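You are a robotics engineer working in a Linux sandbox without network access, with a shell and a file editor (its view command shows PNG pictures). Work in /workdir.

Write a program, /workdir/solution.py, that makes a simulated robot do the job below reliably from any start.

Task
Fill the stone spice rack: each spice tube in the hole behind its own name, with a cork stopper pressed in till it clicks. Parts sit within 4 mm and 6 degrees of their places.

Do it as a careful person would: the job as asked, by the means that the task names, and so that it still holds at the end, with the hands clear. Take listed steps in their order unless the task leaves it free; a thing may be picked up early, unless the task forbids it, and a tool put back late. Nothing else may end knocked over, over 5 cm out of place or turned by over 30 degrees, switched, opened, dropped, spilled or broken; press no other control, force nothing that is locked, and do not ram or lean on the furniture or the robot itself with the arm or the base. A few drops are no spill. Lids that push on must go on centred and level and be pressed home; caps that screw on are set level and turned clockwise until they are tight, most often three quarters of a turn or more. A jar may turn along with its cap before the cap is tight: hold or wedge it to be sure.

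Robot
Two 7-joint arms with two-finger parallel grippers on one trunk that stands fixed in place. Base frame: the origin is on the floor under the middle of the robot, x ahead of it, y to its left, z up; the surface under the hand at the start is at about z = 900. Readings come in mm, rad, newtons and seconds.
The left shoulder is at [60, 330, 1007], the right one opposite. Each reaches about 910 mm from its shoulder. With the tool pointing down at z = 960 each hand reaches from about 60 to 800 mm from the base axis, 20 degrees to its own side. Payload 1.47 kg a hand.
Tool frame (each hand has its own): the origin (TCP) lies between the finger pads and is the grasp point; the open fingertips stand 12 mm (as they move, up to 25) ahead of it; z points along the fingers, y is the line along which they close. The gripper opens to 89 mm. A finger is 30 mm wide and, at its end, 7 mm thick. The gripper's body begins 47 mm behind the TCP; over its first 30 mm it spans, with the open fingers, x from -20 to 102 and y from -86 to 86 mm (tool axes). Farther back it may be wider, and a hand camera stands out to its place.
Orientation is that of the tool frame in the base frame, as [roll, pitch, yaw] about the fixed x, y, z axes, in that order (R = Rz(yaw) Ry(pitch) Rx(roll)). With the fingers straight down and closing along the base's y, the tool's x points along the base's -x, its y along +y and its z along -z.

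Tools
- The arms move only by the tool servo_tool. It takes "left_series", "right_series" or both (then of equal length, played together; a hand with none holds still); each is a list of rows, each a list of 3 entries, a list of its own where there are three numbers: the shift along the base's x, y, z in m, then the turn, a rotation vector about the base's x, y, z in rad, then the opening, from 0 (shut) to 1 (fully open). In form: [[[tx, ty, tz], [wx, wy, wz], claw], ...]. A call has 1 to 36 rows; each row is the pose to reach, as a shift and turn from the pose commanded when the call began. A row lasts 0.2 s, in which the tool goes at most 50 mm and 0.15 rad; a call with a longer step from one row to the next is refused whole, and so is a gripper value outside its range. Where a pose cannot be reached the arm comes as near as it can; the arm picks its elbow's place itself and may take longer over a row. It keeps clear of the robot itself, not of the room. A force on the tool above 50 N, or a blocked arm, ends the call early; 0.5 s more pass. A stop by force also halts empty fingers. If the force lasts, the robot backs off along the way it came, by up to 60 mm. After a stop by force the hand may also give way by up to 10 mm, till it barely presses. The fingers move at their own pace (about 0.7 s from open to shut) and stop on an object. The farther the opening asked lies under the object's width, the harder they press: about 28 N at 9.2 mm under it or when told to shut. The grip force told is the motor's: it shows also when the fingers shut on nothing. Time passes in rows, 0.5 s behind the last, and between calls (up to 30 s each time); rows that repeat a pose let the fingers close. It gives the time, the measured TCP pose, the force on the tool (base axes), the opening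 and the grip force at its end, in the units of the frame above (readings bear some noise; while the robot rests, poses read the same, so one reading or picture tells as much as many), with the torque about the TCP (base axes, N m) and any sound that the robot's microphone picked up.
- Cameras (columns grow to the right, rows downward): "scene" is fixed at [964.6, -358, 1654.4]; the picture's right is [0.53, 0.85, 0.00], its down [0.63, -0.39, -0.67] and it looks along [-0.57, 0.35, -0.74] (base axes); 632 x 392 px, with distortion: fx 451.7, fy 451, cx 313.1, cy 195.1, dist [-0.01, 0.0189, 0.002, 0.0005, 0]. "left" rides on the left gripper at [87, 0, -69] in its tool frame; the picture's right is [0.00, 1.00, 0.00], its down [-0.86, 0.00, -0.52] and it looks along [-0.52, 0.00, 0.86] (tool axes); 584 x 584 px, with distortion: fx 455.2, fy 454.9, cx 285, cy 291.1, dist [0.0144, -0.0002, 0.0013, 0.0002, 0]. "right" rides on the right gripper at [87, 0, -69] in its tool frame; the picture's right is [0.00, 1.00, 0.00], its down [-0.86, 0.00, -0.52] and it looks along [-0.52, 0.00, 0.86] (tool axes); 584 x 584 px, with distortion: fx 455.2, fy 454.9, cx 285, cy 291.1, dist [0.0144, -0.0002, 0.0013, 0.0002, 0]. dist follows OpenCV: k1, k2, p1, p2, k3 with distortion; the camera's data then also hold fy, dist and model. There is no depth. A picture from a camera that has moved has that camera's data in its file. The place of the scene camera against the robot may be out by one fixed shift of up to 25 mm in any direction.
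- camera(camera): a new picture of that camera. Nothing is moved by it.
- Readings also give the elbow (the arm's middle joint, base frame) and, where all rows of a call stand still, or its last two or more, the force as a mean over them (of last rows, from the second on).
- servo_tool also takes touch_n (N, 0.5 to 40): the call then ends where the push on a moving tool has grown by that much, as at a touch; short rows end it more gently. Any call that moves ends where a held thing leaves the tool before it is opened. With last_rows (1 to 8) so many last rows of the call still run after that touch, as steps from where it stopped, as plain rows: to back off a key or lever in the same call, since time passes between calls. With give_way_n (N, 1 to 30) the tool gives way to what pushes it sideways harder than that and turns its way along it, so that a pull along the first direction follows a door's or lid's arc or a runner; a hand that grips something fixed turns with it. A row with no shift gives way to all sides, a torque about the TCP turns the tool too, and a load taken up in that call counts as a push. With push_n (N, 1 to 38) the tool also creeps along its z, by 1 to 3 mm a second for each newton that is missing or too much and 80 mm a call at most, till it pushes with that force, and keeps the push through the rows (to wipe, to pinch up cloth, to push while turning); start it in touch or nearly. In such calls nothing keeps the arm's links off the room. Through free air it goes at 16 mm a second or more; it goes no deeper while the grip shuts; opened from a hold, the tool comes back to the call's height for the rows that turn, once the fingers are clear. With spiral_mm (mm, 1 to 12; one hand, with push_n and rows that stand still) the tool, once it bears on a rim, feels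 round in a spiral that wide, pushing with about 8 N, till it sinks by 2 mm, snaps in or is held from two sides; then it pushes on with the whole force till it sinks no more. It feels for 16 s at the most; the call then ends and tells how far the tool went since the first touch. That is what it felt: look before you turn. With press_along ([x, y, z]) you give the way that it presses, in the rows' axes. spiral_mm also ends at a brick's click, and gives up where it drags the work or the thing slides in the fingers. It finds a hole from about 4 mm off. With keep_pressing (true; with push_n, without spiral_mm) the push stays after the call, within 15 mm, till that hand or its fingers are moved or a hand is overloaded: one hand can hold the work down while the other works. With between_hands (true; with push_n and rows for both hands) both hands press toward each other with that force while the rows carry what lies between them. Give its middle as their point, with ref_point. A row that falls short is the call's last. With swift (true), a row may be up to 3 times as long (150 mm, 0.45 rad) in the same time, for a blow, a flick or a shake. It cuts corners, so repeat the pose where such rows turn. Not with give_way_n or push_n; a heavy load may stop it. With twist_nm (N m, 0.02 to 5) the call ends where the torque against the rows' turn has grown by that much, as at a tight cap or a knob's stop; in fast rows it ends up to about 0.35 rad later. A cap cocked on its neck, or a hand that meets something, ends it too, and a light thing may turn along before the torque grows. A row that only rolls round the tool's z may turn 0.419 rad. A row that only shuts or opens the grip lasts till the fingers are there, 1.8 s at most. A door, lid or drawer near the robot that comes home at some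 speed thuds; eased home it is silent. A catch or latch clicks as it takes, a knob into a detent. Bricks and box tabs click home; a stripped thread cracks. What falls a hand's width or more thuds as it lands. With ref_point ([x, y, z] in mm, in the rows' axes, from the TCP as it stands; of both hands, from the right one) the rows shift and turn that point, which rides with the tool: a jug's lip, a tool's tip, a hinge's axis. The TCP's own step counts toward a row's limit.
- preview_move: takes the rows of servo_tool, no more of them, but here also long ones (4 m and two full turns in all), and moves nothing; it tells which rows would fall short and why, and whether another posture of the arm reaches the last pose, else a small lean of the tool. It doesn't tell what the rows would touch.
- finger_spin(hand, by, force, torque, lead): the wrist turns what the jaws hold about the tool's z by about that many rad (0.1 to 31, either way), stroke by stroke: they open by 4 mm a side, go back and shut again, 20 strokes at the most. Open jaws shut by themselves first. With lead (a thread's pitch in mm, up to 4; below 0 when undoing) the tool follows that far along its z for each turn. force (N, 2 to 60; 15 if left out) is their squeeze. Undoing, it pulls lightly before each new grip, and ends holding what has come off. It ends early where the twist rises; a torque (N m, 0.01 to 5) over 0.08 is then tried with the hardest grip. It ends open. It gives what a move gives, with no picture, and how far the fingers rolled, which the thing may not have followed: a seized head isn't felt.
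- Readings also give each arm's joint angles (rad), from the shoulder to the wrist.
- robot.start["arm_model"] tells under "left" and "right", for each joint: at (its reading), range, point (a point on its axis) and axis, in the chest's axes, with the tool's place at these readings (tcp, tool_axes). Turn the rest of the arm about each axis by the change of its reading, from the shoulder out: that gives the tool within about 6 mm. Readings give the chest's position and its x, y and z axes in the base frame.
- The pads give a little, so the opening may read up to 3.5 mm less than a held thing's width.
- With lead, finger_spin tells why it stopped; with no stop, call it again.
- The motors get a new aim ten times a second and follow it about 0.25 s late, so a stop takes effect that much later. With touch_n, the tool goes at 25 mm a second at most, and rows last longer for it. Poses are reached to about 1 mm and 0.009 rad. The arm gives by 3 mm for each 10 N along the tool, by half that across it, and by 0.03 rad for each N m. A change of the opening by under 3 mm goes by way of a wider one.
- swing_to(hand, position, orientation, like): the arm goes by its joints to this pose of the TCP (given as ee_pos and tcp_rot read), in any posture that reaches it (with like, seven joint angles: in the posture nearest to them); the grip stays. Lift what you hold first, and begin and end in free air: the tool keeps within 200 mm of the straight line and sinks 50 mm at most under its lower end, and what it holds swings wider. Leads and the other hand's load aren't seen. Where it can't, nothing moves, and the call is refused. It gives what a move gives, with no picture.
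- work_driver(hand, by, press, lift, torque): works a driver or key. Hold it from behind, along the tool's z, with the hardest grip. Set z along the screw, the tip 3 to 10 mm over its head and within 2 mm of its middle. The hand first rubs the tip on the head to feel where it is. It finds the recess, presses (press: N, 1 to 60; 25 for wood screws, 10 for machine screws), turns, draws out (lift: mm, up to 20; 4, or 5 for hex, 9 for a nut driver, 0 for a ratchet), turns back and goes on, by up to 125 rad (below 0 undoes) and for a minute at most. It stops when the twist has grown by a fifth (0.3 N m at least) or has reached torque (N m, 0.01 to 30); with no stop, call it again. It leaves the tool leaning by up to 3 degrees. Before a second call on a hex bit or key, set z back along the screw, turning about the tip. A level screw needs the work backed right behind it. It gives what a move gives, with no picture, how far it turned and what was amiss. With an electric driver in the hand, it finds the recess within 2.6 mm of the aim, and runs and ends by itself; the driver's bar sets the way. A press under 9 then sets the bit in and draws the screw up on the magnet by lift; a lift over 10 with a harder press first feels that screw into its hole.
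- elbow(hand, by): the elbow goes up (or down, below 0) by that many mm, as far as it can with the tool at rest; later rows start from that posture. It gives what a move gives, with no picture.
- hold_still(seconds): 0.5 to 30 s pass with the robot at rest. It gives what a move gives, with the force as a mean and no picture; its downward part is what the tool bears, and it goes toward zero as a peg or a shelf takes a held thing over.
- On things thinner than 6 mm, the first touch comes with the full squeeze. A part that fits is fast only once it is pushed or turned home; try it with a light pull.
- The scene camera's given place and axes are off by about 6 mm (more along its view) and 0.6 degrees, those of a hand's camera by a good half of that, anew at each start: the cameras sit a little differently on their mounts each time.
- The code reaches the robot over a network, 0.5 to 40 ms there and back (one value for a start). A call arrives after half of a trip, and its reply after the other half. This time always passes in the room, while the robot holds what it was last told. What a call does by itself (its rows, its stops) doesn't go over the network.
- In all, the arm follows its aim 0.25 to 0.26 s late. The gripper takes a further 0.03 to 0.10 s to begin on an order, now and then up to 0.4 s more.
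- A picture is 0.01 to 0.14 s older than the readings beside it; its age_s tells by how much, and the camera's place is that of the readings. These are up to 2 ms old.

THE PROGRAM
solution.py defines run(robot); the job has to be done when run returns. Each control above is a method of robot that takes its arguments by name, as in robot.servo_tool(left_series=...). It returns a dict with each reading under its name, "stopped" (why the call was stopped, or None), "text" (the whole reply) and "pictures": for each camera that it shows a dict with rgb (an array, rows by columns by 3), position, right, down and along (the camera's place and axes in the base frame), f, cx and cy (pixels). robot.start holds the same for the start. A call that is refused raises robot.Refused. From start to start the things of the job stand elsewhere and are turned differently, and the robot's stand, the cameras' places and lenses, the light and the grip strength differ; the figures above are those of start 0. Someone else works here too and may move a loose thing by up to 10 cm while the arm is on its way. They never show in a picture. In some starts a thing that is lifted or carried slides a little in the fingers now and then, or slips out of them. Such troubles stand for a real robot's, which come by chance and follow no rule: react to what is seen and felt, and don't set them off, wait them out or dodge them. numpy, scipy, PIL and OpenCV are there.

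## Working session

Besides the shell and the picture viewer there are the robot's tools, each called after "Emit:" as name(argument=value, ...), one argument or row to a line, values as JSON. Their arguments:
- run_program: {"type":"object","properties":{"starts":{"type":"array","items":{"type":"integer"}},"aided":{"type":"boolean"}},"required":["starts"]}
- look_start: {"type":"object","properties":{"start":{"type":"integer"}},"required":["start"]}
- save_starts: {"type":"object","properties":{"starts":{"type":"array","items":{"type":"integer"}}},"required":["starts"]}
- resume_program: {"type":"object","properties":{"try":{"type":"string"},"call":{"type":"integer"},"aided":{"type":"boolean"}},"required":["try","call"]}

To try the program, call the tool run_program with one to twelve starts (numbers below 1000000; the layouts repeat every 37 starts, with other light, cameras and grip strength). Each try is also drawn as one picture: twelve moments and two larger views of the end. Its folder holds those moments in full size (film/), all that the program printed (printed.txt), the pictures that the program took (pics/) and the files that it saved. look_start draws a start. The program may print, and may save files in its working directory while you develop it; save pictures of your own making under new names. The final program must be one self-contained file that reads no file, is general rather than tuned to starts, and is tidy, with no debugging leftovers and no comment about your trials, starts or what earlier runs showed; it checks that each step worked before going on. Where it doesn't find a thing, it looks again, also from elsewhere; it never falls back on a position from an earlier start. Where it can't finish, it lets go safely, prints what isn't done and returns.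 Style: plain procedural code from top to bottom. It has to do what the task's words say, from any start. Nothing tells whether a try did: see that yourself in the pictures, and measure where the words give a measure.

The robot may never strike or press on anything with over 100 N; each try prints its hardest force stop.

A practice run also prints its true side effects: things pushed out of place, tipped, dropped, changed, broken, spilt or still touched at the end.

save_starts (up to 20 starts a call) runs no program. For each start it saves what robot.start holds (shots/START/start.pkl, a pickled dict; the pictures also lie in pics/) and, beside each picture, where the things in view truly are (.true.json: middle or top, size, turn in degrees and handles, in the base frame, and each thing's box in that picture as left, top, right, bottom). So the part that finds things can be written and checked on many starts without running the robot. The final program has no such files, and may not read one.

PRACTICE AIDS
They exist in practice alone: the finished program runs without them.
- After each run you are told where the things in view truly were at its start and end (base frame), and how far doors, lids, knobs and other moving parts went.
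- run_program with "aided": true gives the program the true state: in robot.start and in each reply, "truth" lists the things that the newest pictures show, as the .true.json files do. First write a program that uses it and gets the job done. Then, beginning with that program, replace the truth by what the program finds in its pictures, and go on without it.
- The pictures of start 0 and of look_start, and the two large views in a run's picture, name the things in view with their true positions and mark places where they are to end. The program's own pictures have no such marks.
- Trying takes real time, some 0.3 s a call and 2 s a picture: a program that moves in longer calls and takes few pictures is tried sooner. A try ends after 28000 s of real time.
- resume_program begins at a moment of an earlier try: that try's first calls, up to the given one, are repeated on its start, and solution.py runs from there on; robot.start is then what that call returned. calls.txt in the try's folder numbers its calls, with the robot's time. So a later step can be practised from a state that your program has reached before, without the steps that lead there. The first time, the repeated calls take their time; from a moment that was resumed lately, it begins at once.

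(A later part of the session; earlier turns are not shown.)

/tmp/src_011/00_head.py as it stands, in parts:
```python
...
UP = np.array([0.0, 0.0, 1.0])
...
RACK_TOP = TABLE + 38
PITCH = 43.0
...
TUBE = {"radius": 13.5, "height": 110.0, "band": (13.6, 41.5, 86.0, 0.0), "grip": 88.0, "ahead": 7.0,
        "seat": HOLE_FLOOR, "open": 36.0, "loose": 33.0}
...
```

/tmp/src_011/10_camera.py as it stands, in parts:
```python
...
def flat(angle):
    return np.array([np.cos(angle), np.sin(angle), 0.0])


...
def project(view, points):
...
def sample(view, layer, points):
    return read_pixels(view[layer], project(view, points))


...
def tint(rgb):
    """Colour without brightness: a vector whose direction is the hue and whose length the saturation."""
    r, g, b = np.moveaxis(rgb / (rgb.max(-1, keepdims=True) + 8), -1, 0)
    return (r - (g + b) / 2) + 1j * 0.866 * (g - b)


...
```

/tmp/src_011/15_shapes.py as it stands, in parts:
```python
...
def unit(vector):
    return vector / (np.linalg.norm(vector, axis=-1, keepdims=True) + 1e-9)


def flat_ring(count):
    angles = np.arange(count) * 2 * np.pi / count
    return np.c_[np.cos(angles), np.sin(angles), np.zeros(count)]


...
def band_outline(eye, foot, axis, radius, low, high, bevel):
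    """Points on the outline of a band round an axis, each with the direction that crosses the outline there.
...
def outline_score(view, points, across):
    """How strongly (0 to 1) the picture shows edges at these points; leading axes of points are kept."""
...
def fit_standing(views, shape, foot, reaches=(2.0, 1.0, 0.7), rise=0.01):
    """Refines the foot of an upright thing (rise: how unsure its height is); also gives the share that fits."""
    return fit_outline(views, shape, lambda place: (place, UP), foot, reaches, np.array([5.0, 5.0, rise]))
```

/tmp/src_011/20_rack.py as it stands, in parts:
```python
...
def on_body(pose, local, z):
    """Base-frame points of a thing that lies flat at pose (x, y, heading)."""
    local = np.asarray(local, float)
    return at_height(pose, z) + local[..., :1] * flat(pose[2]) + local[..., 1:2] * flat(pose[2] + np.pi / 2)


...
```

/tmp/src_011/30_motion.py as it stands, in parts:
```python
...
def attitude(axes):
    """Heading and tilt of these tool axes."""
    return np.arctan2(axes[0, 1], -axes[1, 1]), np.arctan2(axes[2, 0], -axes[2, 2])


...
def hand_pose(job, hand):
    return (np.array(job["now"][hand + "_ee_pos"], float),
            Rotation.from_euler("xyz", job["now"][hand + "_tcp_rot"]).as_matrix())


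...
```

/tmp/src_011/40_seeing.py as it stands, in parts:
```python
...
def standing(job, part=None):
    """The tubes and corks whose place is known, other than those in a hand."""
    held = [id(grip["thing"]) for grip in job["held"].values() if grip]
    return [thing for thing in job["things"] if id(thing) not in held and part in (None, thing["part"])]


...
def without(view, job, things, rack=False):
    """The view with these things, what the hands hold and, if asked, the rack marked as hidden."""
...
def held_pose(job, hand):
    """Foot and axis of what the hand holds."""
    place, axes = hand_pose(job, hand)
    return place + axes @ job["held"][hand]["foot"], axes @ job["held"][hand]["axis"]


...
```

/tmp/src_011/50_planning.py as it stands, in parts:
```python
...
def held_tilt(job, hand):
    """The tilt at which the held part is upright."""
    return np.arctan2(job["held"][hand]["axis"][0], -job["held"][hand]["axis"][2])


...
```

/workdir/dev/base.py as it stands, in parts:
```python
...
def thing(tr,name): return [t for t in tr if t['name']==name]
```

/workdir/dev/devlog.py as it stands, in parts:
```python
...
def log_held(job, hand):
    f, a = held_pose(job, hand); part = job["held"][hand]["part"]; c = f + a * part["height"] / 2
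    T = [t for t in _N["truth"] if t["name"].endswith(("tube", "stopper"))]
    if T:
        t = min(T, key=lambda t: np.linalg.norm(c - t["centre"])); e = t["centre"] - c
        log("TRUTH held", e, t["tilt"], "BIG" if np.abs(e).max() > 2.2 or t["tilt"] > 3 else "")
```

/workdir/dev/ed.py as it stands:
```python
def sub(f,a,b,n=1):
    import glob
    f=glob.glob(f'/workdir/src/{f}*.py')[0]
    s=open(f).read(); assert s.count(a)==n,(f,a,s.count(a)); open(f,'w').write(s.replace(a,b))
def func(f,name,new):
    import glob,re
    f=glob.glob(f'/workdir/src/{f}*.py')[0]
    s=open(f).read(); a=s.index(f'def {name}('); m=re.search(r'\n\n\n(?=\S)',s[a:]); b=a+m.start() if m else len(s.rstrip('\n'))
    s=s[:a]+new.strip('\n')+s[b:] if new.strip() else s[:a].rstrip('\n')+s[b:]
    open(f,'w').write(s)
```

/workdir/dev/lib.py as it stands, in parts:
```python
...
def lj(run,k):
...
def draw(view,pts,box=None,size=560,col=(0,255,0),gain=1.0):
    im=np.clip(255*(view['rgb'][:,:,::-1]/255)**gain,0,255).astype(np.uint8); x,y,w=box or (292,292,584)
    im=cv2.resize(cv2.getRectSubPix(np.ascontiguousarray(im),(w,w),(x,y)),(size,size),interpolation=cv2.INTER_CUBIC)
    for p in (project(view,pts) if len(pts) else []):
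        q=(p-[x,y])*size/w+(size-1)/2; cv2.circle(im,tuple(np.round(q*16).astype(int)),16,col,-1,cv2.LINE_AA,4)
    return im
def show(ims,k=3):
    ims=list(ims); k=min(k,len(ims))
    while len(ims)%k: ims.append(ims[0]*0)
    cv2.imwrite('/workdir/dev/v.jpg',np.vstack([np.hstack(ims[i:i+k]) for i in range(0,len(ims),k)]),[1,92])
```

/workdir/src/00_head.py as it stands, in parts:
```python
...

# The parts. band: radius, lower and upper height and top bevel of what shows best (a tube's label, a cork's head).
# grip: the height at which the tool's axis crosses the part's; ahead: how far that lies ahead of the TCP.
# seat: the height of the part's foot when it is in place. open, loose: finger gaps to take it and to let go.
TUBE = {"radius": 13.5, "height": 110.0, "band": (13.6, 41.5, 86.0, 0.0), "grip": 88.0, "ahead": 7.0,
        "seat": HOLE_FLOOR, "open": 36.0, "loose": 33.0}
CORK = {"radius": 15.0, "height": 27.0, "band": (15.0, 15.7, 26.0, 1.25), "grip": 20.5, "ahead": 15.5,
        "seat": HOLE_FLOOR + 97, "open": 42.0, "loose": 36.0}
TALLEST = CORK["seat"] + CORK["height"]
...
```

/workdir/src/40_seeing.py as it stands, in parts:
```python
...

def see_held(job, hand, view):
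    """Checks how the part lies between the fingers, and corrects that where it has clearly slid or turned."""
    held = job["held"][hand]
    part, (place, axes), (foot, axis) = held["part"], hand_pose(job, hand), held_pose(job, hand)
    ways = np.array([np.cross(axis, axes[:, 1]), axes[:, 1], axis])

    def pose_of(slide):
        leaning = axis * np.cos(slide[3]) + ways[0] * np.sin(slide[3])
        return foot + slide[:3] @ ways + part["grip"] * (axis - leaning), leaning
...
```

View /workdir/dev/v.jpg

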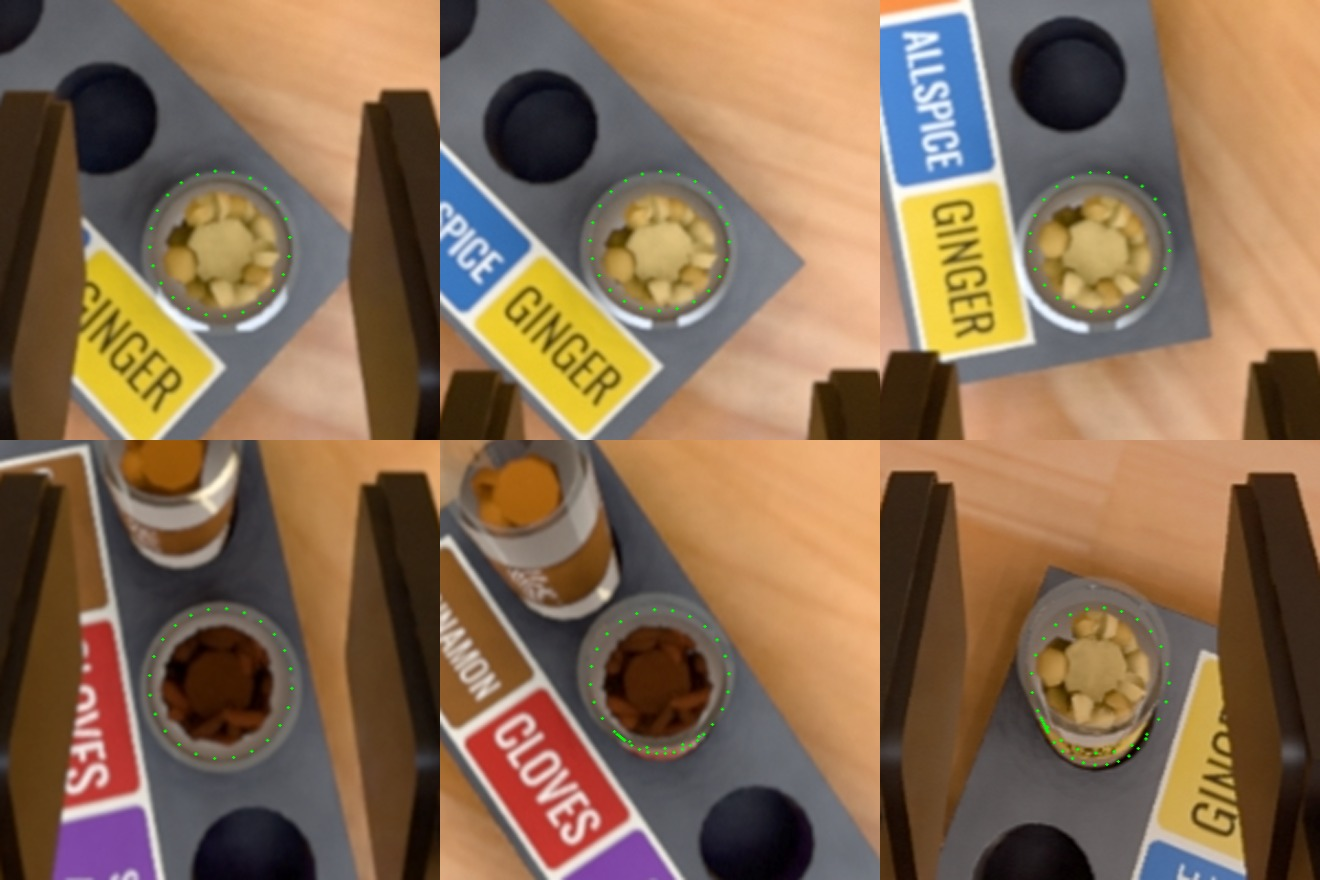

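```bash
cd /workdir && cat > dev/e1.py <<'E'
exec(open('/workdir/dev/ed.py').read())
sub('00','''# The parts. band: radius, lower and upper height and top bevel of what shows best (a tube's label, a cork's head).
''','''# The parts. band: radius, lower and upper height and top bevel of what shows best (a tube's label, a cork's head).
# top: the height of the surface that shows from above (the spice, the cork's top).
''')
sub('00','''"band": (13.6, 41.5, 86.0, 0.0), "grip": 88.0, "ahead": 7.0,
        "seat"''','''"band": (13.6, 41.5, 86.0, 0.0), "top": 74.0, "grip": 88.0,
        "ahead": 7.0, "seat"''')
sub('00','''"band": (15.0, 15.7, 26.0, 1.25), "grip": 20.5, "ahead": 15.5,
        "seat"''','''"band": (15.0, 15.7, 26.0, 1.25), "top": 27.0, "grip": 20.5,
        "ahead": 15.5, "seat"''')
func('40','see_held','''
def skin(part, eye, foot, axis):
    """Points on the opaque surfaces of a part that show from the eye, and on their rim."""
    radius, low, high, bevel = part["band"]
    near = unit(np.cross(np.cross(axis, eye - foot + 1e-3), axis))
    spokes = flat_ring(72) @ np.array([near, np.cross(axis, near), axis])
    wall = (foot + radius * spokes + np.arange(low, high + 0.1, 1.3)[:, None, None] * axis).reshape(-1, 3)
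    top = np.vstack([foot + part["top"] * axis + r * spokes[::int(14 / r)] for r in np.arange(1, radius - bevel, 1.0)])
    facing = (unit(eye - wall) * np.tile(spokes, (len(wall) // 72, 1))).sum(1) > 0.1
    inside = np.vstack([wall[~facing & ((wall - foot) @ axis > part["top"])], top])
    rays = eye - inside
    opening = inside + rays * (np.maximum(high - (inside - foot) @ axis, 0) / (rays @ axis))[:, None]
    return np.vstack([wall[facing], inside[np.linalg.norm(np.cross(opening - foot, axis), axis=1) < radius + 0.1]])


def detail(view):
    """The view with a layer that has its fine pattern alone, free of light and shade."""
    pattern = cv2.GaussianBlur(view["log"], (0, 0), 1.0) - cv2.GaussianBlur(view["log"], (0, 0), 3.0)
    return {**view, "detail": np.tanh(pattern / 0.04)}


def note_hold(job, hand, thing, view):
    """Records how a part that has just been gripped lies in the hand, and what it looks like there."""
    place, axes = hand_pose(job, hand)
    foot, axis = (thing["foot"] - place) @ axes * [1, 0, 1], unit(UP @ axes * [1, 0, 1])
    points = skin(thing["part"], view["at"], place + axes @ foot, axes @ axis)
    job["held"][hand] = {"thing": thing, "part": thing["part"], "foot": foot, "axis": axis, "gripped": (foot, axis),
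                         "skin": (points - place) @ axes, "pattern": sample(detail(view), "detail", points)}


def see_held(job, hand, view):
    """Finds how far the part has slid and turned between the fingers, by matching its pattern."""
    held, view, (place, axes) = job["held"][hand], detail(view), hand_pose(job, hand)
    foot, axis = held["gripped"]
    middle, forward = foot + axis * held["part"]["height"] / 2, np.cross(axis, [0, 1, 0])

    def moved(points, slides):
        turns = Rotation.from_rotvec(slides[:, 2:] * [0, 1, 0]).as_matrix().transpose(0, 2, 1)
        return (points - middle) @ turns + (middle + slides[:, :2] @ [forward, -axis])[:, None]

    def likeness(slides, every=1):
        seen = sample(view, "detail", place + moved(held["skin"][::every], slides) @ axes.T).reshape(len(slides), -1)
        return unit(seen) @ unit(held["pattern"][::every].ravel()) - np.abs(slides) @ [0.015, 0.002, 0.25]

    steps = np.array([1.0, 1.5, 0.02])
    slides = np.array(list(itertools.product(range(-4, 5), range(-3, 17), range(-9, 10)))) * steps
    slides = slides[np.argsort(likeness(slides, 5))[-6:]]
    for scale in (0.5, 0.25, 0.12):
        slides = (slides[:, None] + scale * steps * list(itertools.product((0, -1, 1), repeat=3))).reshape(-1, 3)
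        slides = slides[np.argsort(likeness(slides))[-3:]]
    best, unmoved = likeness(np.array([slides[-1], np.zeros(3)]))
    log("see_held", slides[-1][:2], round(np.degrees(slides[-1][2]), 1), round(best, 2), round(unmoved, 2), len(held["skin"]), "SLID" if best > max(unmoved + 0.03, 0.2) else "")
    if best > 0.2:
        ends = moved(np.array([foot, foot + axis]), slides[-1:] * (best > unmoved + 0.03))[0]
        held["foot"], held["axis"] = ends[0], ends[1] - ends[0]
    log_held(job, hand)
''')
E
python dev/e1.py && cat > dev/t9.py <<'E'
exec(open('/workdir/dev/lib.py').read())
import sys,re
log=print; log_held=lambda *a:0
ims=[]
for run in ('010_start0','011_start8','011_start23','011_start18','011_start15'):
    ks=[];p=0
    for l in open(f'/workdir/runs/{run}/log.txt'):
        if l.startswith('  PIC'): p=int(l.split()[1])
        if l.startswith('plan'): ks.append([])
        if l.startswith('see_held'): ks[-1].append(p)
    for g in ks:
        if len(g)<2: continue
        job,h,v=lj(run,g[0]); H=job['held'][h]; f,a=held_pose(job,h)
        T=[t for t in job['truth'] if t['name'].endswith(('tube','stopper'))]; c=f+a*H['part']['height']/2
        t=min(T,key=lambda t:np.linalg.norm(c-t['centre'])); e0=t['centre']-c
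        f=f+UP*e0[2]*(abs(e0[2])>3)
        note_hold(job,h,{**H['thing'],'foot':f},v); H=job['held'][h]
        for k in g[1:4]:
            j2,_,v2=lj(run,k); j2['held'][h]=H; t0=time.time(); print(run,g[0],k,'tube' if H['part'] is TUBE else 'cork',round(np.degrees(held_tilt(job,h))),end=' '); see_held(j2,h,v2)
print(time.time()-t0)
E
python dev/t9.py
```

```text
010_start0 19 20 tube 16 see_held [0.   1.32] 0.1 0.86 0.64 1706 SLID
010_start0 23 24 tube 24 see_held [-0.12  0.75] 0.1 0.89 0.87 1672 
010_start0 27 28 tube 24 see_held [ 0.  -0.2] -0.1 0.93 0.92 1662 
010_start0 31 32 tube 16 see_held [0.   0.38] 0.1 0.86 0.84 1710 
010_start0 35 36 tube 24 see_held [0.5  0.38] 0.1 0.9 0.64 1685 SLID
010_start0 39 40 tube 24 see_held [-0.12 -0.2 ] 0.1 0.85 0.77 1695 SLID
010_start0 43 44 tube 16 see_held [ 0.   -0.38] -0.1 0.94 0.91 1708 
010_start0 48 49 cork 24 see_held [-0.38  0.2 ] -0.4 0.49 0.45 792 SLID
010_start0 53 54 cork 24 see_held [-1.    0.38] -3.0 0.55 0.51 802 SLID
010_start0 58 59 cork 24 see_held [0.   0.75] -0.7 0.62 0.54 788 SLID
010_start0 58 60 cork 24 see_held [ 0.12 -0.93] -0.3 0.33 0.32 788 
010_start0 64 65 cork 17 see_held [-0.38  0.2 ] -0.1 0.73 0.68 824 SLID
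010_start0 74 75 cork 37 see_held [ 0.   -2.82] -2.2 0.57 0.51 599 SLID
010_start0 79 80 cork 37 see_held [0.25 0.  ] -0.7 0.72 0.67 599 SLID
010_start0 84 85 cork 0 see_held [0.37 0.2 ] 0.9 0.69 0.64 860 SLID
010_start0 84 86 cork -1 see_held [0.25 0.  ] -0.1 0.66 0.62 860 SLID
010_start0 84 87 cork 0 see_held [0.13 6.93] 0.0 0.05 0.01 860 
010_start0 118 119 cork 24 see_held [ 0.   -0.75] 0.0 0.63 0.58 804 SLID
010_start0 118 120 cork 24 see_held [ 0.25 -0.2 ] -0.1 0.83 0.75 804 SLID
010_start0 118 121 cork 24 see_held [ 0.25 -0.55] -0.3 0.6 0.57 804 
011_start8 20 21 tube 43 see_held [0.38 0.  ] 0.1 0.71 0.56 1247 SLID
011_start8 20 22 tube 43 see_held [ 0.   -0.95] -0.9 0.78 0.72 1247 SLID
011_start8 20 23 tube 44 see_held [ 0.   -0.38] -1.3 0.76 0.58 1247 SLID
011_start8 33 34 tube 43 see_held [0.   0.18] 0.3 0.79 0.78 1247 
011_start8 33 36 tube 43 see_held [0.   0.38] 0.0 0.88 0.88 1247 
011_start8 38 39 tube 43 see_held [0.   0.55] -0.6 0.73 0.66 1239 SLID
011_start8 38 40 tube 44 see_held [0.   0.55] 0.4 0.84 0.82 1239 
011_start8 38 41 tube 43 see_held [0.25 0.38] 0.3 0.67 0.64 1239 SLID
011_start8 49 50 tube 49 see_held [0.12 0.75] 0.1 0.88 0.86 1247 
011_start8 59 60 tube 37 see_held [ 0.   -0.38] 0.3 0.86 0.82 1068 SLID
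011_start8 63 64 tube 31 see_held [0.   0.38] 0.0 0.94 0.93 1593 
011_start8 67 68 tube 25 see_held [0. 0.] 0.0 0.88 0.88 1679 
011_start8 71 72 tube 25 see_held [0. 0.] -0.1 0.77 0.77 1687 
011_start8 75 76 tube 25 see_held [-0.5  0. ] 0.1 0.93 0.66 1673 SLID
011_start8 79 80 tube 25 see_held [-0.25  0.38] 0.0 0.92 0.9 1683 
011_start8 84 85 cork 49 see_held [ 0.   -0.57] -0.4 0.87 0.87 599 
011_start8 92 93 cork 37 see_held [ 0.   -1.12] 0.0 0.72 0.68 599 SLID
011_start8 100 101 cork 31 see_held [-0.25 -0.95] 0.7 0.43 0.24 734 SLID
011_start23 21 22 tube 37 see_held [-3.    3.93] -1.1 0.42 -0.03 1074 SLID
011_start23 27 28 tube 49 see_held [-0.12  0.  ] -0.1 0.87 0.86 1247 
011_start23 37 38 tube 43 see_held [ 0.25 -1.12] -0.1 0.91 0.8 1247 SLID
011_start23 43 44 tube 37 see_held [ 0.13 -0.2 ] -0.4 0.74 0.67 1125 SLID
011_start23 47 48 tube 43 see_held [-0.5 -0.2] -0.3 0.81 0.67 1247 SLID
011_start18 20 21 tube 13 see_held [0.   0.57] 0.1 0.93 0.89 1719 SLID
011_start18 24 25 tube 19 see_held [0. 0.] 0.0 0.92 0.92 1708 
011_start18 28 29 tube 19 see_held [ 0.  -0.2] -0.1 0.9 0.9 1710 
011_start18 32 33 tube 13 see_held [-0.37 -0.2 ] -0.1 0.94 0.84 1717 SLID
011_start18 36 37 tube 25 see_held [0.12 0.2 ] 0.0 0.94 0.9 1672 SLID
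011_start18 40 41 tube 19 see_held [ 0.13 -0.2 ] -0.1 0.94 0.93 1708 
011_start18 44 45 tube 19 see_held [0.   0.18] -0.1 0.9 0.88 1714 
011_start18 50 51 cork 43 see_held [ 0.   -2.62] 0.0 0.72 0.49 599 SLID
011_start18 55 56 cork 31 see_held [ 1.12 -2.06] 4.9 0.46 0.31 740 SLID
011_start18 60 61 cork 25 see_held [-0.25  1.12] 0.1 0.6 0.57 790 SLID
011_start18 65 66 cork 25 see_held [0. 0.] 0.0 0.68 0.68 788 
011_start18 70 71 cork 19 see_held [0.  0.2] -0.1 0.72 0.72 824 
011_start18 75 76 cork 19 see_held [-0.75  0.95] -2.1 0.63 0.6 824 
011_start18 80 81 cork 37 see_held [0. 0.] -0.3 0.75 0.74 599 
011_start15 20 21 tube 49 see_held [0. 0.] -0.3 0.88 0.87 1247 
011_start15 20 22 tube 49 see_held [ 0.   -0.18] 0.1 0.95 0.94 1247 
011_start15 20 23 tube 49 see_held [0. 0.] -0.4 0.87 0.82 1247 SLID
011_start15 26 27 tube 55 see_held [0. 0.] 0.1 0.72 0.72 1156 
011_start15 47 49 tube 43 see_held [0.  0.2] 0.3 0.84 0.81 1247 
011_start15 51 53 tube 43 see_held [0.   0.38] 0.0 0.87 0.87 1247 
0.45880913734436035
```

```bash
cd /workdir && cat > dev/t10.py <<'E'
exec(open('/workdir/dev/lib.py').read())
ims=[]
for run,k in (('011_start23',21),('011_start23',22),('011_start18',55),('011_start18',56),('011_start18',50),('011_start18',51)):
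    job,h,v=lj(run,k)
    f,a=held_pose(job,h); c=f+a*job['held'][h]['part']['height']/2; print([(t['centre']-c,t['yaw'],t['tilt']) for t in job['truth'] if np.linalg.norm(t['centre']-c)<20], np.degrees(attitude(hand_pose(job,h)[1])))
    pts=skin(job['held'][h]['part'],v['at'],f,a); c=project(v,pts.mean(0))
    ims.append(draw(v,pts[::7],(float(c[0]),float(c[1]),220),440,gain=0.8))
show(ims,2)
E
python dev/t10.py
```

```text
[(array([-0.08, -0.59,  0.21]), -74.0, 1)] [-17.94  36.78]
[(array([-0.7 , -0.05, -2.39]), -73.0, 3)] [-17.87  36.78]
[(array([ 0.25,  0.72, -0.41]), -69.0, 1)] [38.12 30.83]
[(array([0.9 , 0.03, 0.42]), -70.0, 1)] [37.71 30.6 ]
[(array([0.43, 0.08, 0.62]), -48.0, 0)] [37.88 42.91]
[(array([ 0.09, -0.03, -0.3 ]), -48.0, 0)] [37.76 43.03]
```

View /workdir/dev/v.jpg

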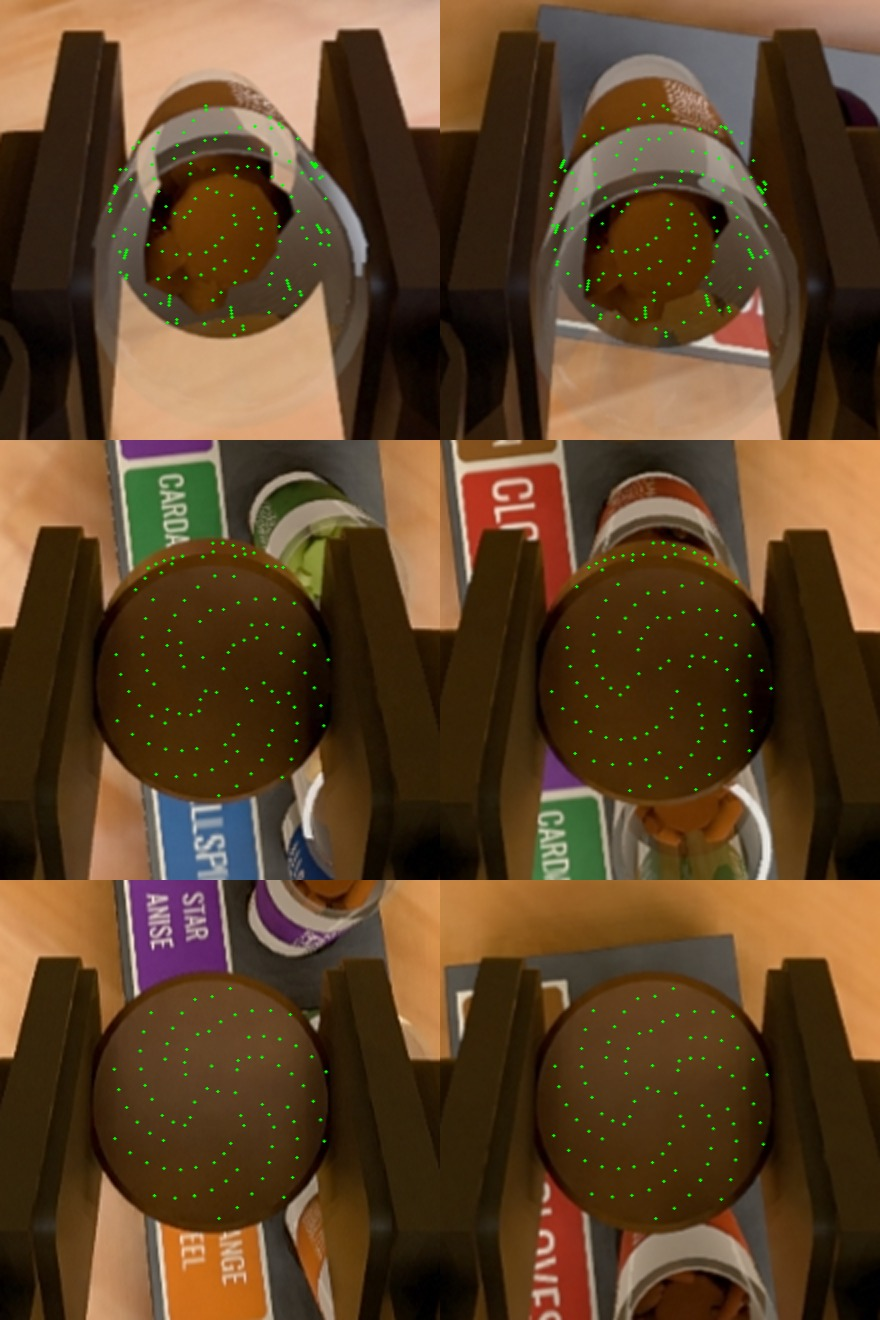

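```bash
cd /workdir && cat > dev/e1.py <<'E'
exec(open('/workdir/dev/ed.py').read())
func('40','skin','''
def skin(part, eye, foot, axis):
    """Points on the opaque surfaces of a part that show from the eye."""
    radius, low, high, _ = part["band"]
    near = unit(np.cross(np.cross(axis, eye - foot + 1e-3), axis))
    spokes = flat_ring(72) @ np.array([near, np.cross(axis, near), axis])
    facing = spokes[spokes @ (eye - foot) > radius + 2]
    wall = (foot + radius * facing + np.arange(low, high, 1.5)[:, None, None] * axis).reshape(-1, 3)
    top = np.vstack([foot + part["top"] * axis + r * spokes[::int(14 / r)] for r in np.arange(1, radius - 1, 1.0)])
    opening = top + (eye - top) * (max(high - part["top"], 0) / ((eye - top) @ axis))[:, None]
    return np.vstack([wall, top[np.linalg.norm(np.cross(opening - foot, axis), axis=1) < radius]])
''')
func('40','note_hold','''
def note_hold(job, hand, thing, view):
    """Records how a part that has just been gripped lies in the hand, and what it looks like there."""
    part, (place, axes) = thing["part"], hand_pose(job, hand)
    foot, axis = (thing["foot"] - place) @ axes * [1, 0, 1], unit(UP @ axes * [1, 0, 1])
    points = skin(part, view["at"], place + axes @ foot, axes @ axis)
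    job["held"][hand] = {"thing": thing, "part": part, "foot": foot, "axis": axis, "gripped": (foot, axis),
                         "skin": (points - place) @ axes, "pattern": sample(detail(view), "detail", points)}
''')
func('40','see_held','''
def see_held(job, hand, view):
    """Finds how far the part has slid and turned between the fingers, by its pattern and its outline."""
    held, view, (place, axes) = job["held"][hand], detail(view), hand_pose(job, hand)
    part, (foot, axis) = held["part"], held["gripped"]
    middle, ways = foot + axis * part["height"] / 2, np.array([np.cross(axis, [0, 1, 0]), [0, 1, 0], -axis])
    outline, across = band_outline((view["at"] - place) @ axes, foot, axis, *part["band"])

    def moved(points, slides):
        turns = Rotation.from_rotvec(slides[:, 3:] * [0, 1, 0]).as_matrix().transpose(0, 2, 1)
        return (points - middle) @ turns + (middle + slides[:, :3] @ ways)[:, None]

    def likeness(slides, every):
        seen = sample(view, "detail", place + moved(held["skin"][::every], slides) @ axes.T).reshape(len(slides), -1)
        return (unit(seen) @ unit(held["pattern"][::every].ravel())
                + outline_score(view, place + moved(outline[::2], slides) @ axes.T, across[::2] @ axes.T)
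                - np.abs(slides) @ [0.04, 0.02, 0.003, 40 / part["height"]])

    steps = np.array([1.0, 0.5, 1.5, 0.02])
    slides = np.array(list(itertools.product(range(-3, 4), [0], range(-2, 16), range(-9, 10)))) * steps
    slides = slides[np.argsort(likeness(slides, 5))[-6:]]
    for scale in (0.5, 0.5, 0.25):
        slides = (slides[:, None] + scale * steps * list(itertools.product((0, -1, 1), repeat=4))).reshape(-1, 4)
        slides = slides[np.argsort(likeness(slides, 2))[-3:]]
    best, unmoved = likeness(np.array([slides[-1], np.zeros(4)]), 1)
    if best > 0.6:
        ends = moved(np.array([foot, foot + axis]), slides[-1:] * [1, 0, 1, 1] * (best > unmoved + 0.05))[0]
        held["foot"], held["axis"] = ends[0], ends[1] - ends[0]
    log("see_held", slides[-1][:3], round(np.degrees(slides[-1][3]), 1), round(best, 2), round(unmoved, 2), "SLID" if np.linalg.norm((held["foot"] - foot) @ ways.T * [1, 1, 0.5]) > 1.5 else "")
    log_held(job, hand)
''')
E
python dev/e1.py && python dev/t9.py
```

```text
010_start0 19 20 tube 16 see_held [ 0.5  -0.25  0.  ] 0.0 1.58 1.26 
010_start0 23 24 tube 24 see_held [ 0.   -0.12  0.38] -0.3 1.53 1.44 
010_start0 27 28 tube 24 see_held [0.   0.   0.38] 0.0 1.54 1.52 
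010_start0 31 32 tube 16 see_held [ 0.25 -0.25 -0.38] 0.3 1.58 1.47 
010_start0 35 36 tube 24 see_held [0.5 0.  0. ] 0.0 1.6 1.41 
010_start0 39 40 tube 24 see_held [ 0.   -0.12 -0.75] -0.3 1.57 1.48 
010_start0 43 44 tube 16 see_held [ 0.    0.   -0.38] 0.3 1.58 1.52 
010_start0 48 49 cork 24 see_held [-0.25  0.   -0.38] 0.3 1.11 1.02 
010_start0 53 54 cork 24 see_held [-0.25 -0.38  0.38] 0.3 1.25 1.05 
010_start0 58 59 cork 24 see_held [ 0.25  0.   -0.38] 0.3 1.25 1.24 
010_start0 58 60 cork 24 see_held [ 0.    0.   -0.75] 0.3 1.05 1.0 
010_start0 64 65 cork 17 see_held [-0.25  0.12 -0.38] 0.3 1.29 1.17 
010_start0 74 75 cork 37 see_held [ 0.5   0.38 -1.88] 0.0 1.09 1.0 
010_start0 79 80 cork 37 see_held [0.5 0.  0. ] 0.0 1.39 1.27 
010_start0 84 85 cork 0 see_held [ 0.25  0.25 -0.38] -1.1 1.12 1.03 
010_start0 84 86 cork 1 see_held [ 0.25  0.12 -0.38] -0.9 1.06 1.04 
010_start0 84 87 cork 0 see_held [ 0.   -0.12  7.12] 0.0 0.45 0.27 
010_start0 118 119 cork 24 see_held [ 0.    0.12 -0.75] 0.3 1.25 1.13 
010_start0 118 120 cork 24 see_held [ 0.25  0.12 -0.38] -0.3 1.39 1.35 
010_start0 118 121 cork 24 see_held [0.   0.12 0.  ] 0.0 1.2 1.2 
011_start8 20 21 tube 43 see_held [1.   0.25 0.  ] 2.3 1.38 1.24 SLID
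011_start8 20 22 tube 41 see_held [ 1.   -0.38 -0.75] 2.6 1.57 1.21 SLID
011_start8 20 23 tube 41 see_held [ 1.25  0.   -0.38] 2.6 1.39 1.25 SLID
011_start8 33 34 tube 43 see_held [-0.5   0.25  0.75] -1.4 1.41 1.28 SLID
011_start8 33 36 tube 44 see_held [-0.75  0.25  0.38] -2.6 1.61 1.4 SLID
011_start8 38 39 tube 43 see_held [1.   0.12 0.38] 2.6 1.45 1.33 SLID
011_start8 38 40 tube 41 see_held [ 0.5  -0.25 -0.38] 2.0 1.63 1.34 SLID
011_start8 38 41 tube 41 see_held [ 1.   -0.25 -0.38] 2.3 1.46 1.29 SLID
011_start8 49 50 tube 49 see_held [ 0.75 -0.12  0.38] 2.0 1.43 1.35 SLID
011_start8 59 60 tube 37 see_held [-0.5  -0.12  1.12] -0.3 1.53 1.37 
011_start8 63 64 tube 31 see_held [ 0.   -0.12  0.75] 0.0 1.64 1.57 
011_start8 67 68 tube 25 see_held [0.   0.   0.38] 0.0 1.58 1.55 
011_start8 71 72 tube 25 see_held [0.   0.25 0.  ] 0.0 1.62 1.53 
011_start8 75 76 tube 25 see_held [-0.25  0.   -0.38] 0.3 1.58 1.3 
011_start8 79 80 tube 25 see_held [ 0.    0.12 -0.38] 0.0 1.66 1.63 
011_start8 84 85 cork 49 see_held [ 0.25 -0.12  0.  ] -0.3 1.59 1.54 
011_start8 92 93 cork 37 see_held [-0.5   0.38  0.75] 0.0 1.21 1.09 
011_start8 100 101 cork 31 see_held [-0.5  -0.12 -0.38] 0.0 1.17 0.88 
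011_start23 21 22 tube 37 see_held [ 0.   -0.25  1.12] 3.4 1.16 0.74 SLID
011_start23 27 28 tube 49 see_held [ 0.   -0.25  0.  ] 0.0 1.3 1.22 
011_start23 37 38 tube 43 see_held [ 0.    0.   -0.38] -0.6 1.34 1.32 
011_start23 43 44 tube 37 see_held [ 0.   -0.5   1.12] 0.0 1.29 1.14 
011_start23 47 48 tube 43 see_held [ 0.    0.38 -1.12] 1.1 1.42 1.25 
011_start18 20 21 tube 13 see_held [0.   0.   0.38] 0.3 1.6 1.57 
011_start18 24 25 tube 19 see_held [ 0.    0.   -0.38] -0.3 1.52 1.52 
011_start18 28 29 tube 19 see_held [ 0.    0.25 -0.38] -0.3 1.55 1.49 
011_start18 32 33 tube 13 see_held [ 0.    0.12 -0.75] 0.3 1.58 1.33 
011_start18 36 37 tube 25 see_held [ 0.    0.   -0.38] -0.3 1.52 1.52 
011_start18 40 41 tube 19 see_held [0.   0.12 0.38] 0.3 1.58 1.57 
011_start18 44 45 tube 19 see_held [ 0.   -0.25  0.75] 0.0 1.49 1.43 
011_start18 50 51 cork 43 see_held [ 0.    0.25 -0.38] 0.0 1.24 1.04 
011_start18 55 56 cork 31 see_held [-0.5   0.5   0.75] 0.0 1.08 0.99 
011_start18 60 61 cork 25 see_held [ 0.   -0.38  0.75] 0.0 1.16 1.05 
011_start18 65 66 cork 25 see_held [ 0.   -0.25  0.  ] 0.0 1.2 1.17 
011_start18 70 71 cork 19 see_held [ 0.5  -0.25 -0.75] 0.0 1.21 1.16 
011_start18 75 76 cork 19 see_held [ 0.25 -0.38 -0.38] 0.0 1.15 1.08 
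011_start18 80 81 cork 37 see_held [0.   0.   1.12] 0.0 1.36 1.35 
011_start15 20 21 tube 49 see_held [0. 0. 0.] -0.6 1.57 1.43 
011_start15 20 22 tube 50 see_held [-0.5   0.   -0.38] -1.4 1.57 1.49 SLID
011_start15 20 23 tube 50 see_held [ 0.   -0.12 -0.38] -0.9 1.57 1.27 
011_start15 26 27 tube 55 see_held [0.25 0.38 0.38] 0.3 1.19 1.06 
011_start15 47 49 tube 43 see_held [ 0.   -0.25  0.  ] 0.6 1.66 1.45 
011_start15 51 53 tube 43 see_held [0.   0.12 0.38] 0.0 1.63 1.62 
0.2192363739013672
```

```bash
cd /workdir && cat > dev/e1.py <<'E'
exec(open('/workdir/dev/ed.py').read())
func('40','note_hold','''
def note_hold(job, hand, thing, view):
    """Records how a part that has just been gripped lies in the hand, and what it looks like there."""
    part, (place, axes) = thing["part"], hand_pose(job, hand)
    seen, _ = fit_standing([view], part["band"], thing["foot"], (1.0, 0.5))
    log("note_hold", (seen - thing["foot"]) @ axes, (seen - place) @ axes)
    points = skin(part, view["at"], seen, UP)
    foot, axis = (seen - place) @ axes, unit(UP @ axes * [1, 0, 1])
    job["held"][hand] = {"thing": thing, "part": part, "foot": foot * [1, 0, 1], "axis": axis, "gripped": (foot, axis),
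                         "skin": (points - place) @ axes, "pattern": sample(detail(view), "detail", points)}
''')
sub('40','''        ends = moved(np.array([foot, foot + axis]), slides[-1:] * [1, 0, 1, 1] * (best > unmoved + 0.05))[0]
''','''        ends = moved(np.array([foot, foot + axis]), slides[-1:] * (best > unmoved + 0.05))[0] * [1, 0, 1]
''')
sub('40','[1, 1, 0.5]) > 1.5','[1, 0, 0.5]) > 1.5')
E
python dev/e1.py && sed -i 's/^log=print;/log=lambda *a:a[0]!="note_hold" and print(*a);/' dev/t9.py && python dev/t9.py | awk '$5>30 || /SLID/'
```

```text
010_start0 74 75 cork 37 see_held [ 0.   -0.25  1.5 ] -2.3 1.24 1.1 
010_start0 79 80 cork 37 see_held [0.   0.12 0.38] -0.3 1.51 1.49 
011_start8 20 21 tube 43 see_held [ 0.    0.25 -0.38] -1.1 1.44 1.18 
011_start8 20 22 tube 44 see_held [ 0.   -0.38 -0.38] -0.6 1.64 1.36 
011_start8 20 23 tube 44 see_held [0. 0. 0.] -1.1 1.46 1.23 
011_start8 33 34 tube 43 see_held [0.   0.12 0.38] 0.3 1.44 1.4 
011_start8 33 36 tube 43 see_held [0.   0.12 0.38] 0.0 1.64 1.59 
011_start8 38 39 tube 43 see_held [0.   0.12 0.38] -0.6 1.56 1.38 
011_start8 38 40 tube 44 see_held [ 0.   -0.25  0.38] 0.3 1.68 1.56 
011_start8 38 41 tube 43 see_held [ 0.   -0.38  0.  ] -0.6 1.55 1.33 
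011_start8 49 50 tube 49 see_held [ 0.   -0.12  0.38] -0.3 1.45 1.4 
011_start8 59 60 tube 37 see_held [-0.25 -0.25  0.38] -0.3 1.54 1.38 
011_start8 63 64 tube 31 see_held [ 0.   -0.12  0.38] 0.0 1.67 1.63 
011_start8 84 85 cork 49 see_held [0. 0. 0.] 0.0 1.6 1.6 
011_start8 92 93 cork 37 see_held [ 0.    0.38 -1.12] 0.0 1.27 1.15 
011_start8 100 101 cork 31 see_held [-0.5  -0.12  0.38] 0.0 1.23 1.01 
011_start23 21 22 tube 37 see_held [-0.25 -0.25  1.88] 3.7 1.22 0.7 SLID
011_start23 27 28 tube 49 see_held [ 0.   -0.12  0.  ] 0.3 1.44 1.4 
011_start23 37 38 tube 43 see_held [ 0.    0.   -0.38] -0.6 1.47 1.35 
011_start23 43 44 tube 37 see_held [ 0.   -0.38  0.38] -0.3 1.39 1.22 
011_start23 47 48 tube 43 see_held [0.   0.25 0.38] 1.1 1.55 1.16 
011_start18 50 51 cork 43 see_held [0.   0.38 0.  ] 0.0 1.48 1.35 
011_start18 55 56 cork 31 see_held [-0.25  0.38 -0.38] 0.3 1.17 1.0 
011_start18 80 81 cork 37 see_held [0.25 0.12 0.38] 0.0 1.33 1.33 
011_start15 20 21 tube 49 see_held [0.   0.   0.38] -0.3 1.61 1.6 
011_start15 20 22 tube 49 see_held [ 0.    0.   -0.38] 0.3 1.62 1.6 
011_start15 20 23 tube 49 see_held [ 0.   -0.12  0.  ] -0.3 1.56 1.5 
011_start15 26 27 tube 55 see_held [1.  0.5 0. ] 2.6 1.2 1.04 SLID
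011_start15 47 49 tube 43 see_held [ 0.   -0.25 -0.38] 0.3 1.65 1.49 
011_start15 51 53 tube 43 see_held [0. 0. 0.] -0.3 1.64 1.63 
```

```bash
cd /workdir && cat > dev/e1.py <<'E'
exec(open('/workdir/dev/ed.py').read())
func('40','note_hold','''
def note_hold(job, hand, thing, view):
    """Records how a part that has just been gripped lies in the hand, and what it looks like there."""
    part, (place, axes) = thing["part"], hand_pose(job, hand)
    foot, _ = fit_standing([view], part["band"], thing["foot"], (1.0, 0.5))
    log("note_hold", (foot - thing["foot"]) @ axes, (foot - place) @ axes)
    points = skin(part, view["at"], foot, UP)
    job["held"][hand] = {"thing": thing, "part": part,
                         "foot": (foot - place) @ axes * [1, 0, 1], "axis": unit(UP @ axes * [1, 0, 1]),
                         "gripped": (place, axes, foot, UP), "camera": {key: view[key] for key in ("at", "axes")},
                         "skin": points, "pattern": sample(detail(view), "detail", points)}
''')
func('40','see_held','''
def see_held(job, hand, view):
    """Finds how far the part has slid and turned in the fingers, by its pattern and outline as they were at first."""
    held = job["held"][hand]
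    part, (place, axes, foot, axis), view = held["part"], held["gripped"], {**detail(view), **held["camera"]}
    middle, ways = foot + axis * part["height"] / 2, np.array([np.cross(axis, axes[:, 1]), axes[:, 1], -axis])
    outline, across = band_outline(view["at"], foot, axis, *part["band"])

    def moved(points, slides):
        turns = Rotation.from_rotvec(slides[:, 3:] * ways[1]).as_matrix().transpose(0, 2, 1)
        return (points - middle) @ turns + (middle + slides[:, :3] @ ways)[:, None]

    def likeness(slides, every):
        seen = sample(view, "detail", moved(held["skin"][::every], slides)).reshape(len(slides), -1)
        return (unit(seen) @ unit(held["pattern"][::every].ravel())
                + outline_score(view, moved(outline[::2], slides), across[::2])
                - np.abs(slides) @ [0.04, 0.02, 0.003, 40 / part["height"]])

    steps = np.array([1.0, 0.5, 1.5, 0.02])
    slides = np.array(list(itertools.product(range(-3, 4), [0], range(-2, 16), range(-9, 10)))) * steps
    slides = slides[np.argsort(likeness(slides, 5))[-6:]]
    for scale in (0.5, 0.5, 0.25):
        slides = (slides[:, None] + scale * steps * list(itertools.product((0, -1, 1), repeat=4))).reshape(-1, 4)
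        slides = slides[np.argsort(likeness(slides, 2))[-3:]]
    best, unmoved = likeness(np.array([slides[-1], np.zeros(4)]), 1)
    if best > 0.6:
        ends = (moved(np.array([foot, foot + axis]), slides[-1:] * (best > unmoved + 0.12))[0] - place) @ axes
        held["foot"], held["axis"] = ends[0] * [1, 0, 1], unit((ends[1] - ends[0]) * [1, 0, 1])
    log("see_held", slides[-1][:3], round(np.degrees(slides[-1][3]), 1), round(best, 2), round(unmoved, 2), "SLID" if best > unmoved + 0.12 else "")
    log_held(job, hand)
''')
E
python dev/e1.py && python dev/t9.py | awk '$5>30 || /SLID/'
```

```text
010_start0 74 75 cork 37 see_held [0.   0.12 1.88] -1.4 1.27 1.23 
010_start0 79 80 cork 37 see_held [0. 0. 0.] 0.0 1.53 1.53 
011_start8 20 21 tube 43 see_held [0. 0. 0.] 0.0 1.47 1.47 
011_start8 20 22 tube 43 see_held [0. 0. 0.] -0.3 1.66 1.65 
011_start8 20 23 tube 43 see_held [0.   0.   0.38] 0.0 1.49 1.48 
011_start8 33 34 tube 43 see_held [0.   0.   0.38] 0.3 1.45 1.45 
011_start8 33 36 tube 43 see_held [0. 0. 0.] 0.0 1.67 1.67 
011_start8 38 39 tube 43 see_held [0.   0.   0.38] 0.0 1.55 1.55 
011_start8 38 40 tube 43 see_held [0.   0.   0.38] 0.0 1.69 1.69 
011_start8 38 41 tube 43 see_held [0.   0.   0.38] 0.0 1.55 1.54 
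011_start8 49 50 tube 49 see_held [0.   0.   0.38] 0.0 1.46 1.46 
011_start8 59 60 tube 37 see_held [ 0.    0.   -0.38] 0.0 1.55 1.55 
011_start8 63 64 tube 31 see_held [0. 0. 0.] 0.0 1.67 1.67 
011_start8 84 85 cork 49 see_held [0. 0. 0.] 0.0 1.6 1.6 
011_start8 92 93 cork 37 see_held [ 0.25  0.   -0.38] 0.0 1.27 1.26 
011_start8 100 101 cork 31 see_held [-0.25  0.   -0.38] 0.3 1.23 1.04 SLID
011_start23 21 22 tube 37 see_held [-0.25  0.    1.88] 3.7 1.22 0.72 SLID
011_start23 27 28 tube 49 see_held [ 0.    0.   -0.38] 0.0 1.44 1.43 
011_start23 37 38 tube 43 see_held [0. 0. 0.] 0.0 1.51 1.51 
011_start23 43 44 tube 37 see_held [ 0.   -0.12  0.  ] 0.0 1.4 1.4 
011_start23 47 48 tube 43 see_held [0.   0.   0.38] 0.0 1.59 1.58 
011_start18 50 51 cork 43 see_held [0. 0. 0.] 0.0 1.48 1.48 
011_start18 55 56 cork 31 see_held [0. 0. 0.] 0.0 1.21 1.21 
011_start18 80 81 cork 37 see_held [0.   0.   0.38] 0.0 1.34 1.35 
011_start15 20 21 tube 49 see_held [0. 0. 0.] 0.0 1.62 1.62 
011_start15 20 22 tube 49 see_held [0. 0. 0.] 0.0 1.61 1.61 
011_start15 20 23 tube 49 see_held [ 0.    0.   -0.38] 0.0 1.61 1.61 
011_start15 26 27 tube 55 see_held [0.25 0.   0.38] 0.3 1.21 1.19 
011_start15 47 49 tube 43 see_held [0. 0. 0.] 0.0 1.69 1.69 
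011_start15 51 53 tube 43 see_held [0. 0. 0.] 0.0 1.65 1.65 
```

```bash
cd /workdir && cat > dev/t11.py <<'E'
exec(open('/workdir/dev/lib.py').read())
import os
def cols(view,pose):
    points = on_body(pose, [[(x, y) for y in range(0, 33, 4)] for x in np.arange(-3.5, 4) * PITCH], RACK_TOP)
    free=sample(view,'free',points)>0.99; rgb=sample(view,'rgb',points)
    return np.array([np.median(c[f],0) if f.sum()>2 else [np.nan]*3 for c,f in zip(rgb,free)])
for run in ('010_start0','011_start8','011_start23','011_start18','011_start15'):
    n=len(glob.glob(f'/workdir/runs/{run}/j*.pkl')); good=[];bad=[];sat=[];wsat=[]
    for k in range(2,n+1,2):
        job,h,v=lj(run,k)
        T=[t for t in job['truth'] if 'rack' in t['name']]
        if not T or not job['mount'][h].any(): continue
        pose=np.r_[T[0]['centre'][:2],np.radians(T[0]['yaw'])]
        job['held']={a:(b if a==h else None) for a,b in job['held'].items()}
        v=without(v,job,standing(job))
        t=tint(cols(v,pose)); t=t[~np.isnan(t)]
        if len(t)>1: good.append(np.abs(t-np.median(t.real)-1j*np.median(t.imag)).max()); sat.append(np.abs(t).max())
        for s in (1,-1):
            t=tint(cols(v,pose+s*PITCH*flat(pose[2])))
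            e=t[-1 if s>0 else 0]; t=t[~np.isnan(t)]
            if len(t)>2 and not np.isnan(e): bad.append(abs(e-np.median(t.real)-1j*np.median(t.imag))); wsat.append(abs(e))
    print(run,len(good),np.sort(good)[-5:],np.sort(bad)[:5],'sat',np.sort(sat)[-5:],np.sort(wsat)[:5])
E
python dev/t11.py
```

```text
010_start0 9 [0.02 0.02 0.03 0.03 0.04] [0.03 0.52 0.53] sat [0.05 0.07 0.09 0.09 0.09] [0.08 0.55 0.56]
011_start8 26 [0.01 0.01 0.02 0.02 0.03] [0.21 0.24 0.31 0.32 0.34] sat [0.07 0.08 0.08 0.09 0.1 ] [0.24 0.27 0.34 0.36 0.4 ]
011_start23 20 [0.23 0.26 0.38 0.43 0.43] [0.39 0.39 0.39 0.4  0.4 ] sat [0.2  0.22 0.32 0.38 0.38] [0.31 0.32 0.35 0.36 0.36]
011_start18 16 [0.1  0.12 0.15 0.15 0.18] [0.27 0.29 0.48 0.48 0.52] sat [0.24 0.24 0.26 0.27 0.27] [0.39 0.42 0.59 0.6  0.61]
011_start15 16 [0.01 0.02 0.02 0.25 0.44] [0.29 0.34 0.35 0.48 0.52] sat [0.05 0.05 0.05 0.28 0.48] [0.32 0.39 0.39 0.52 0.56]
```

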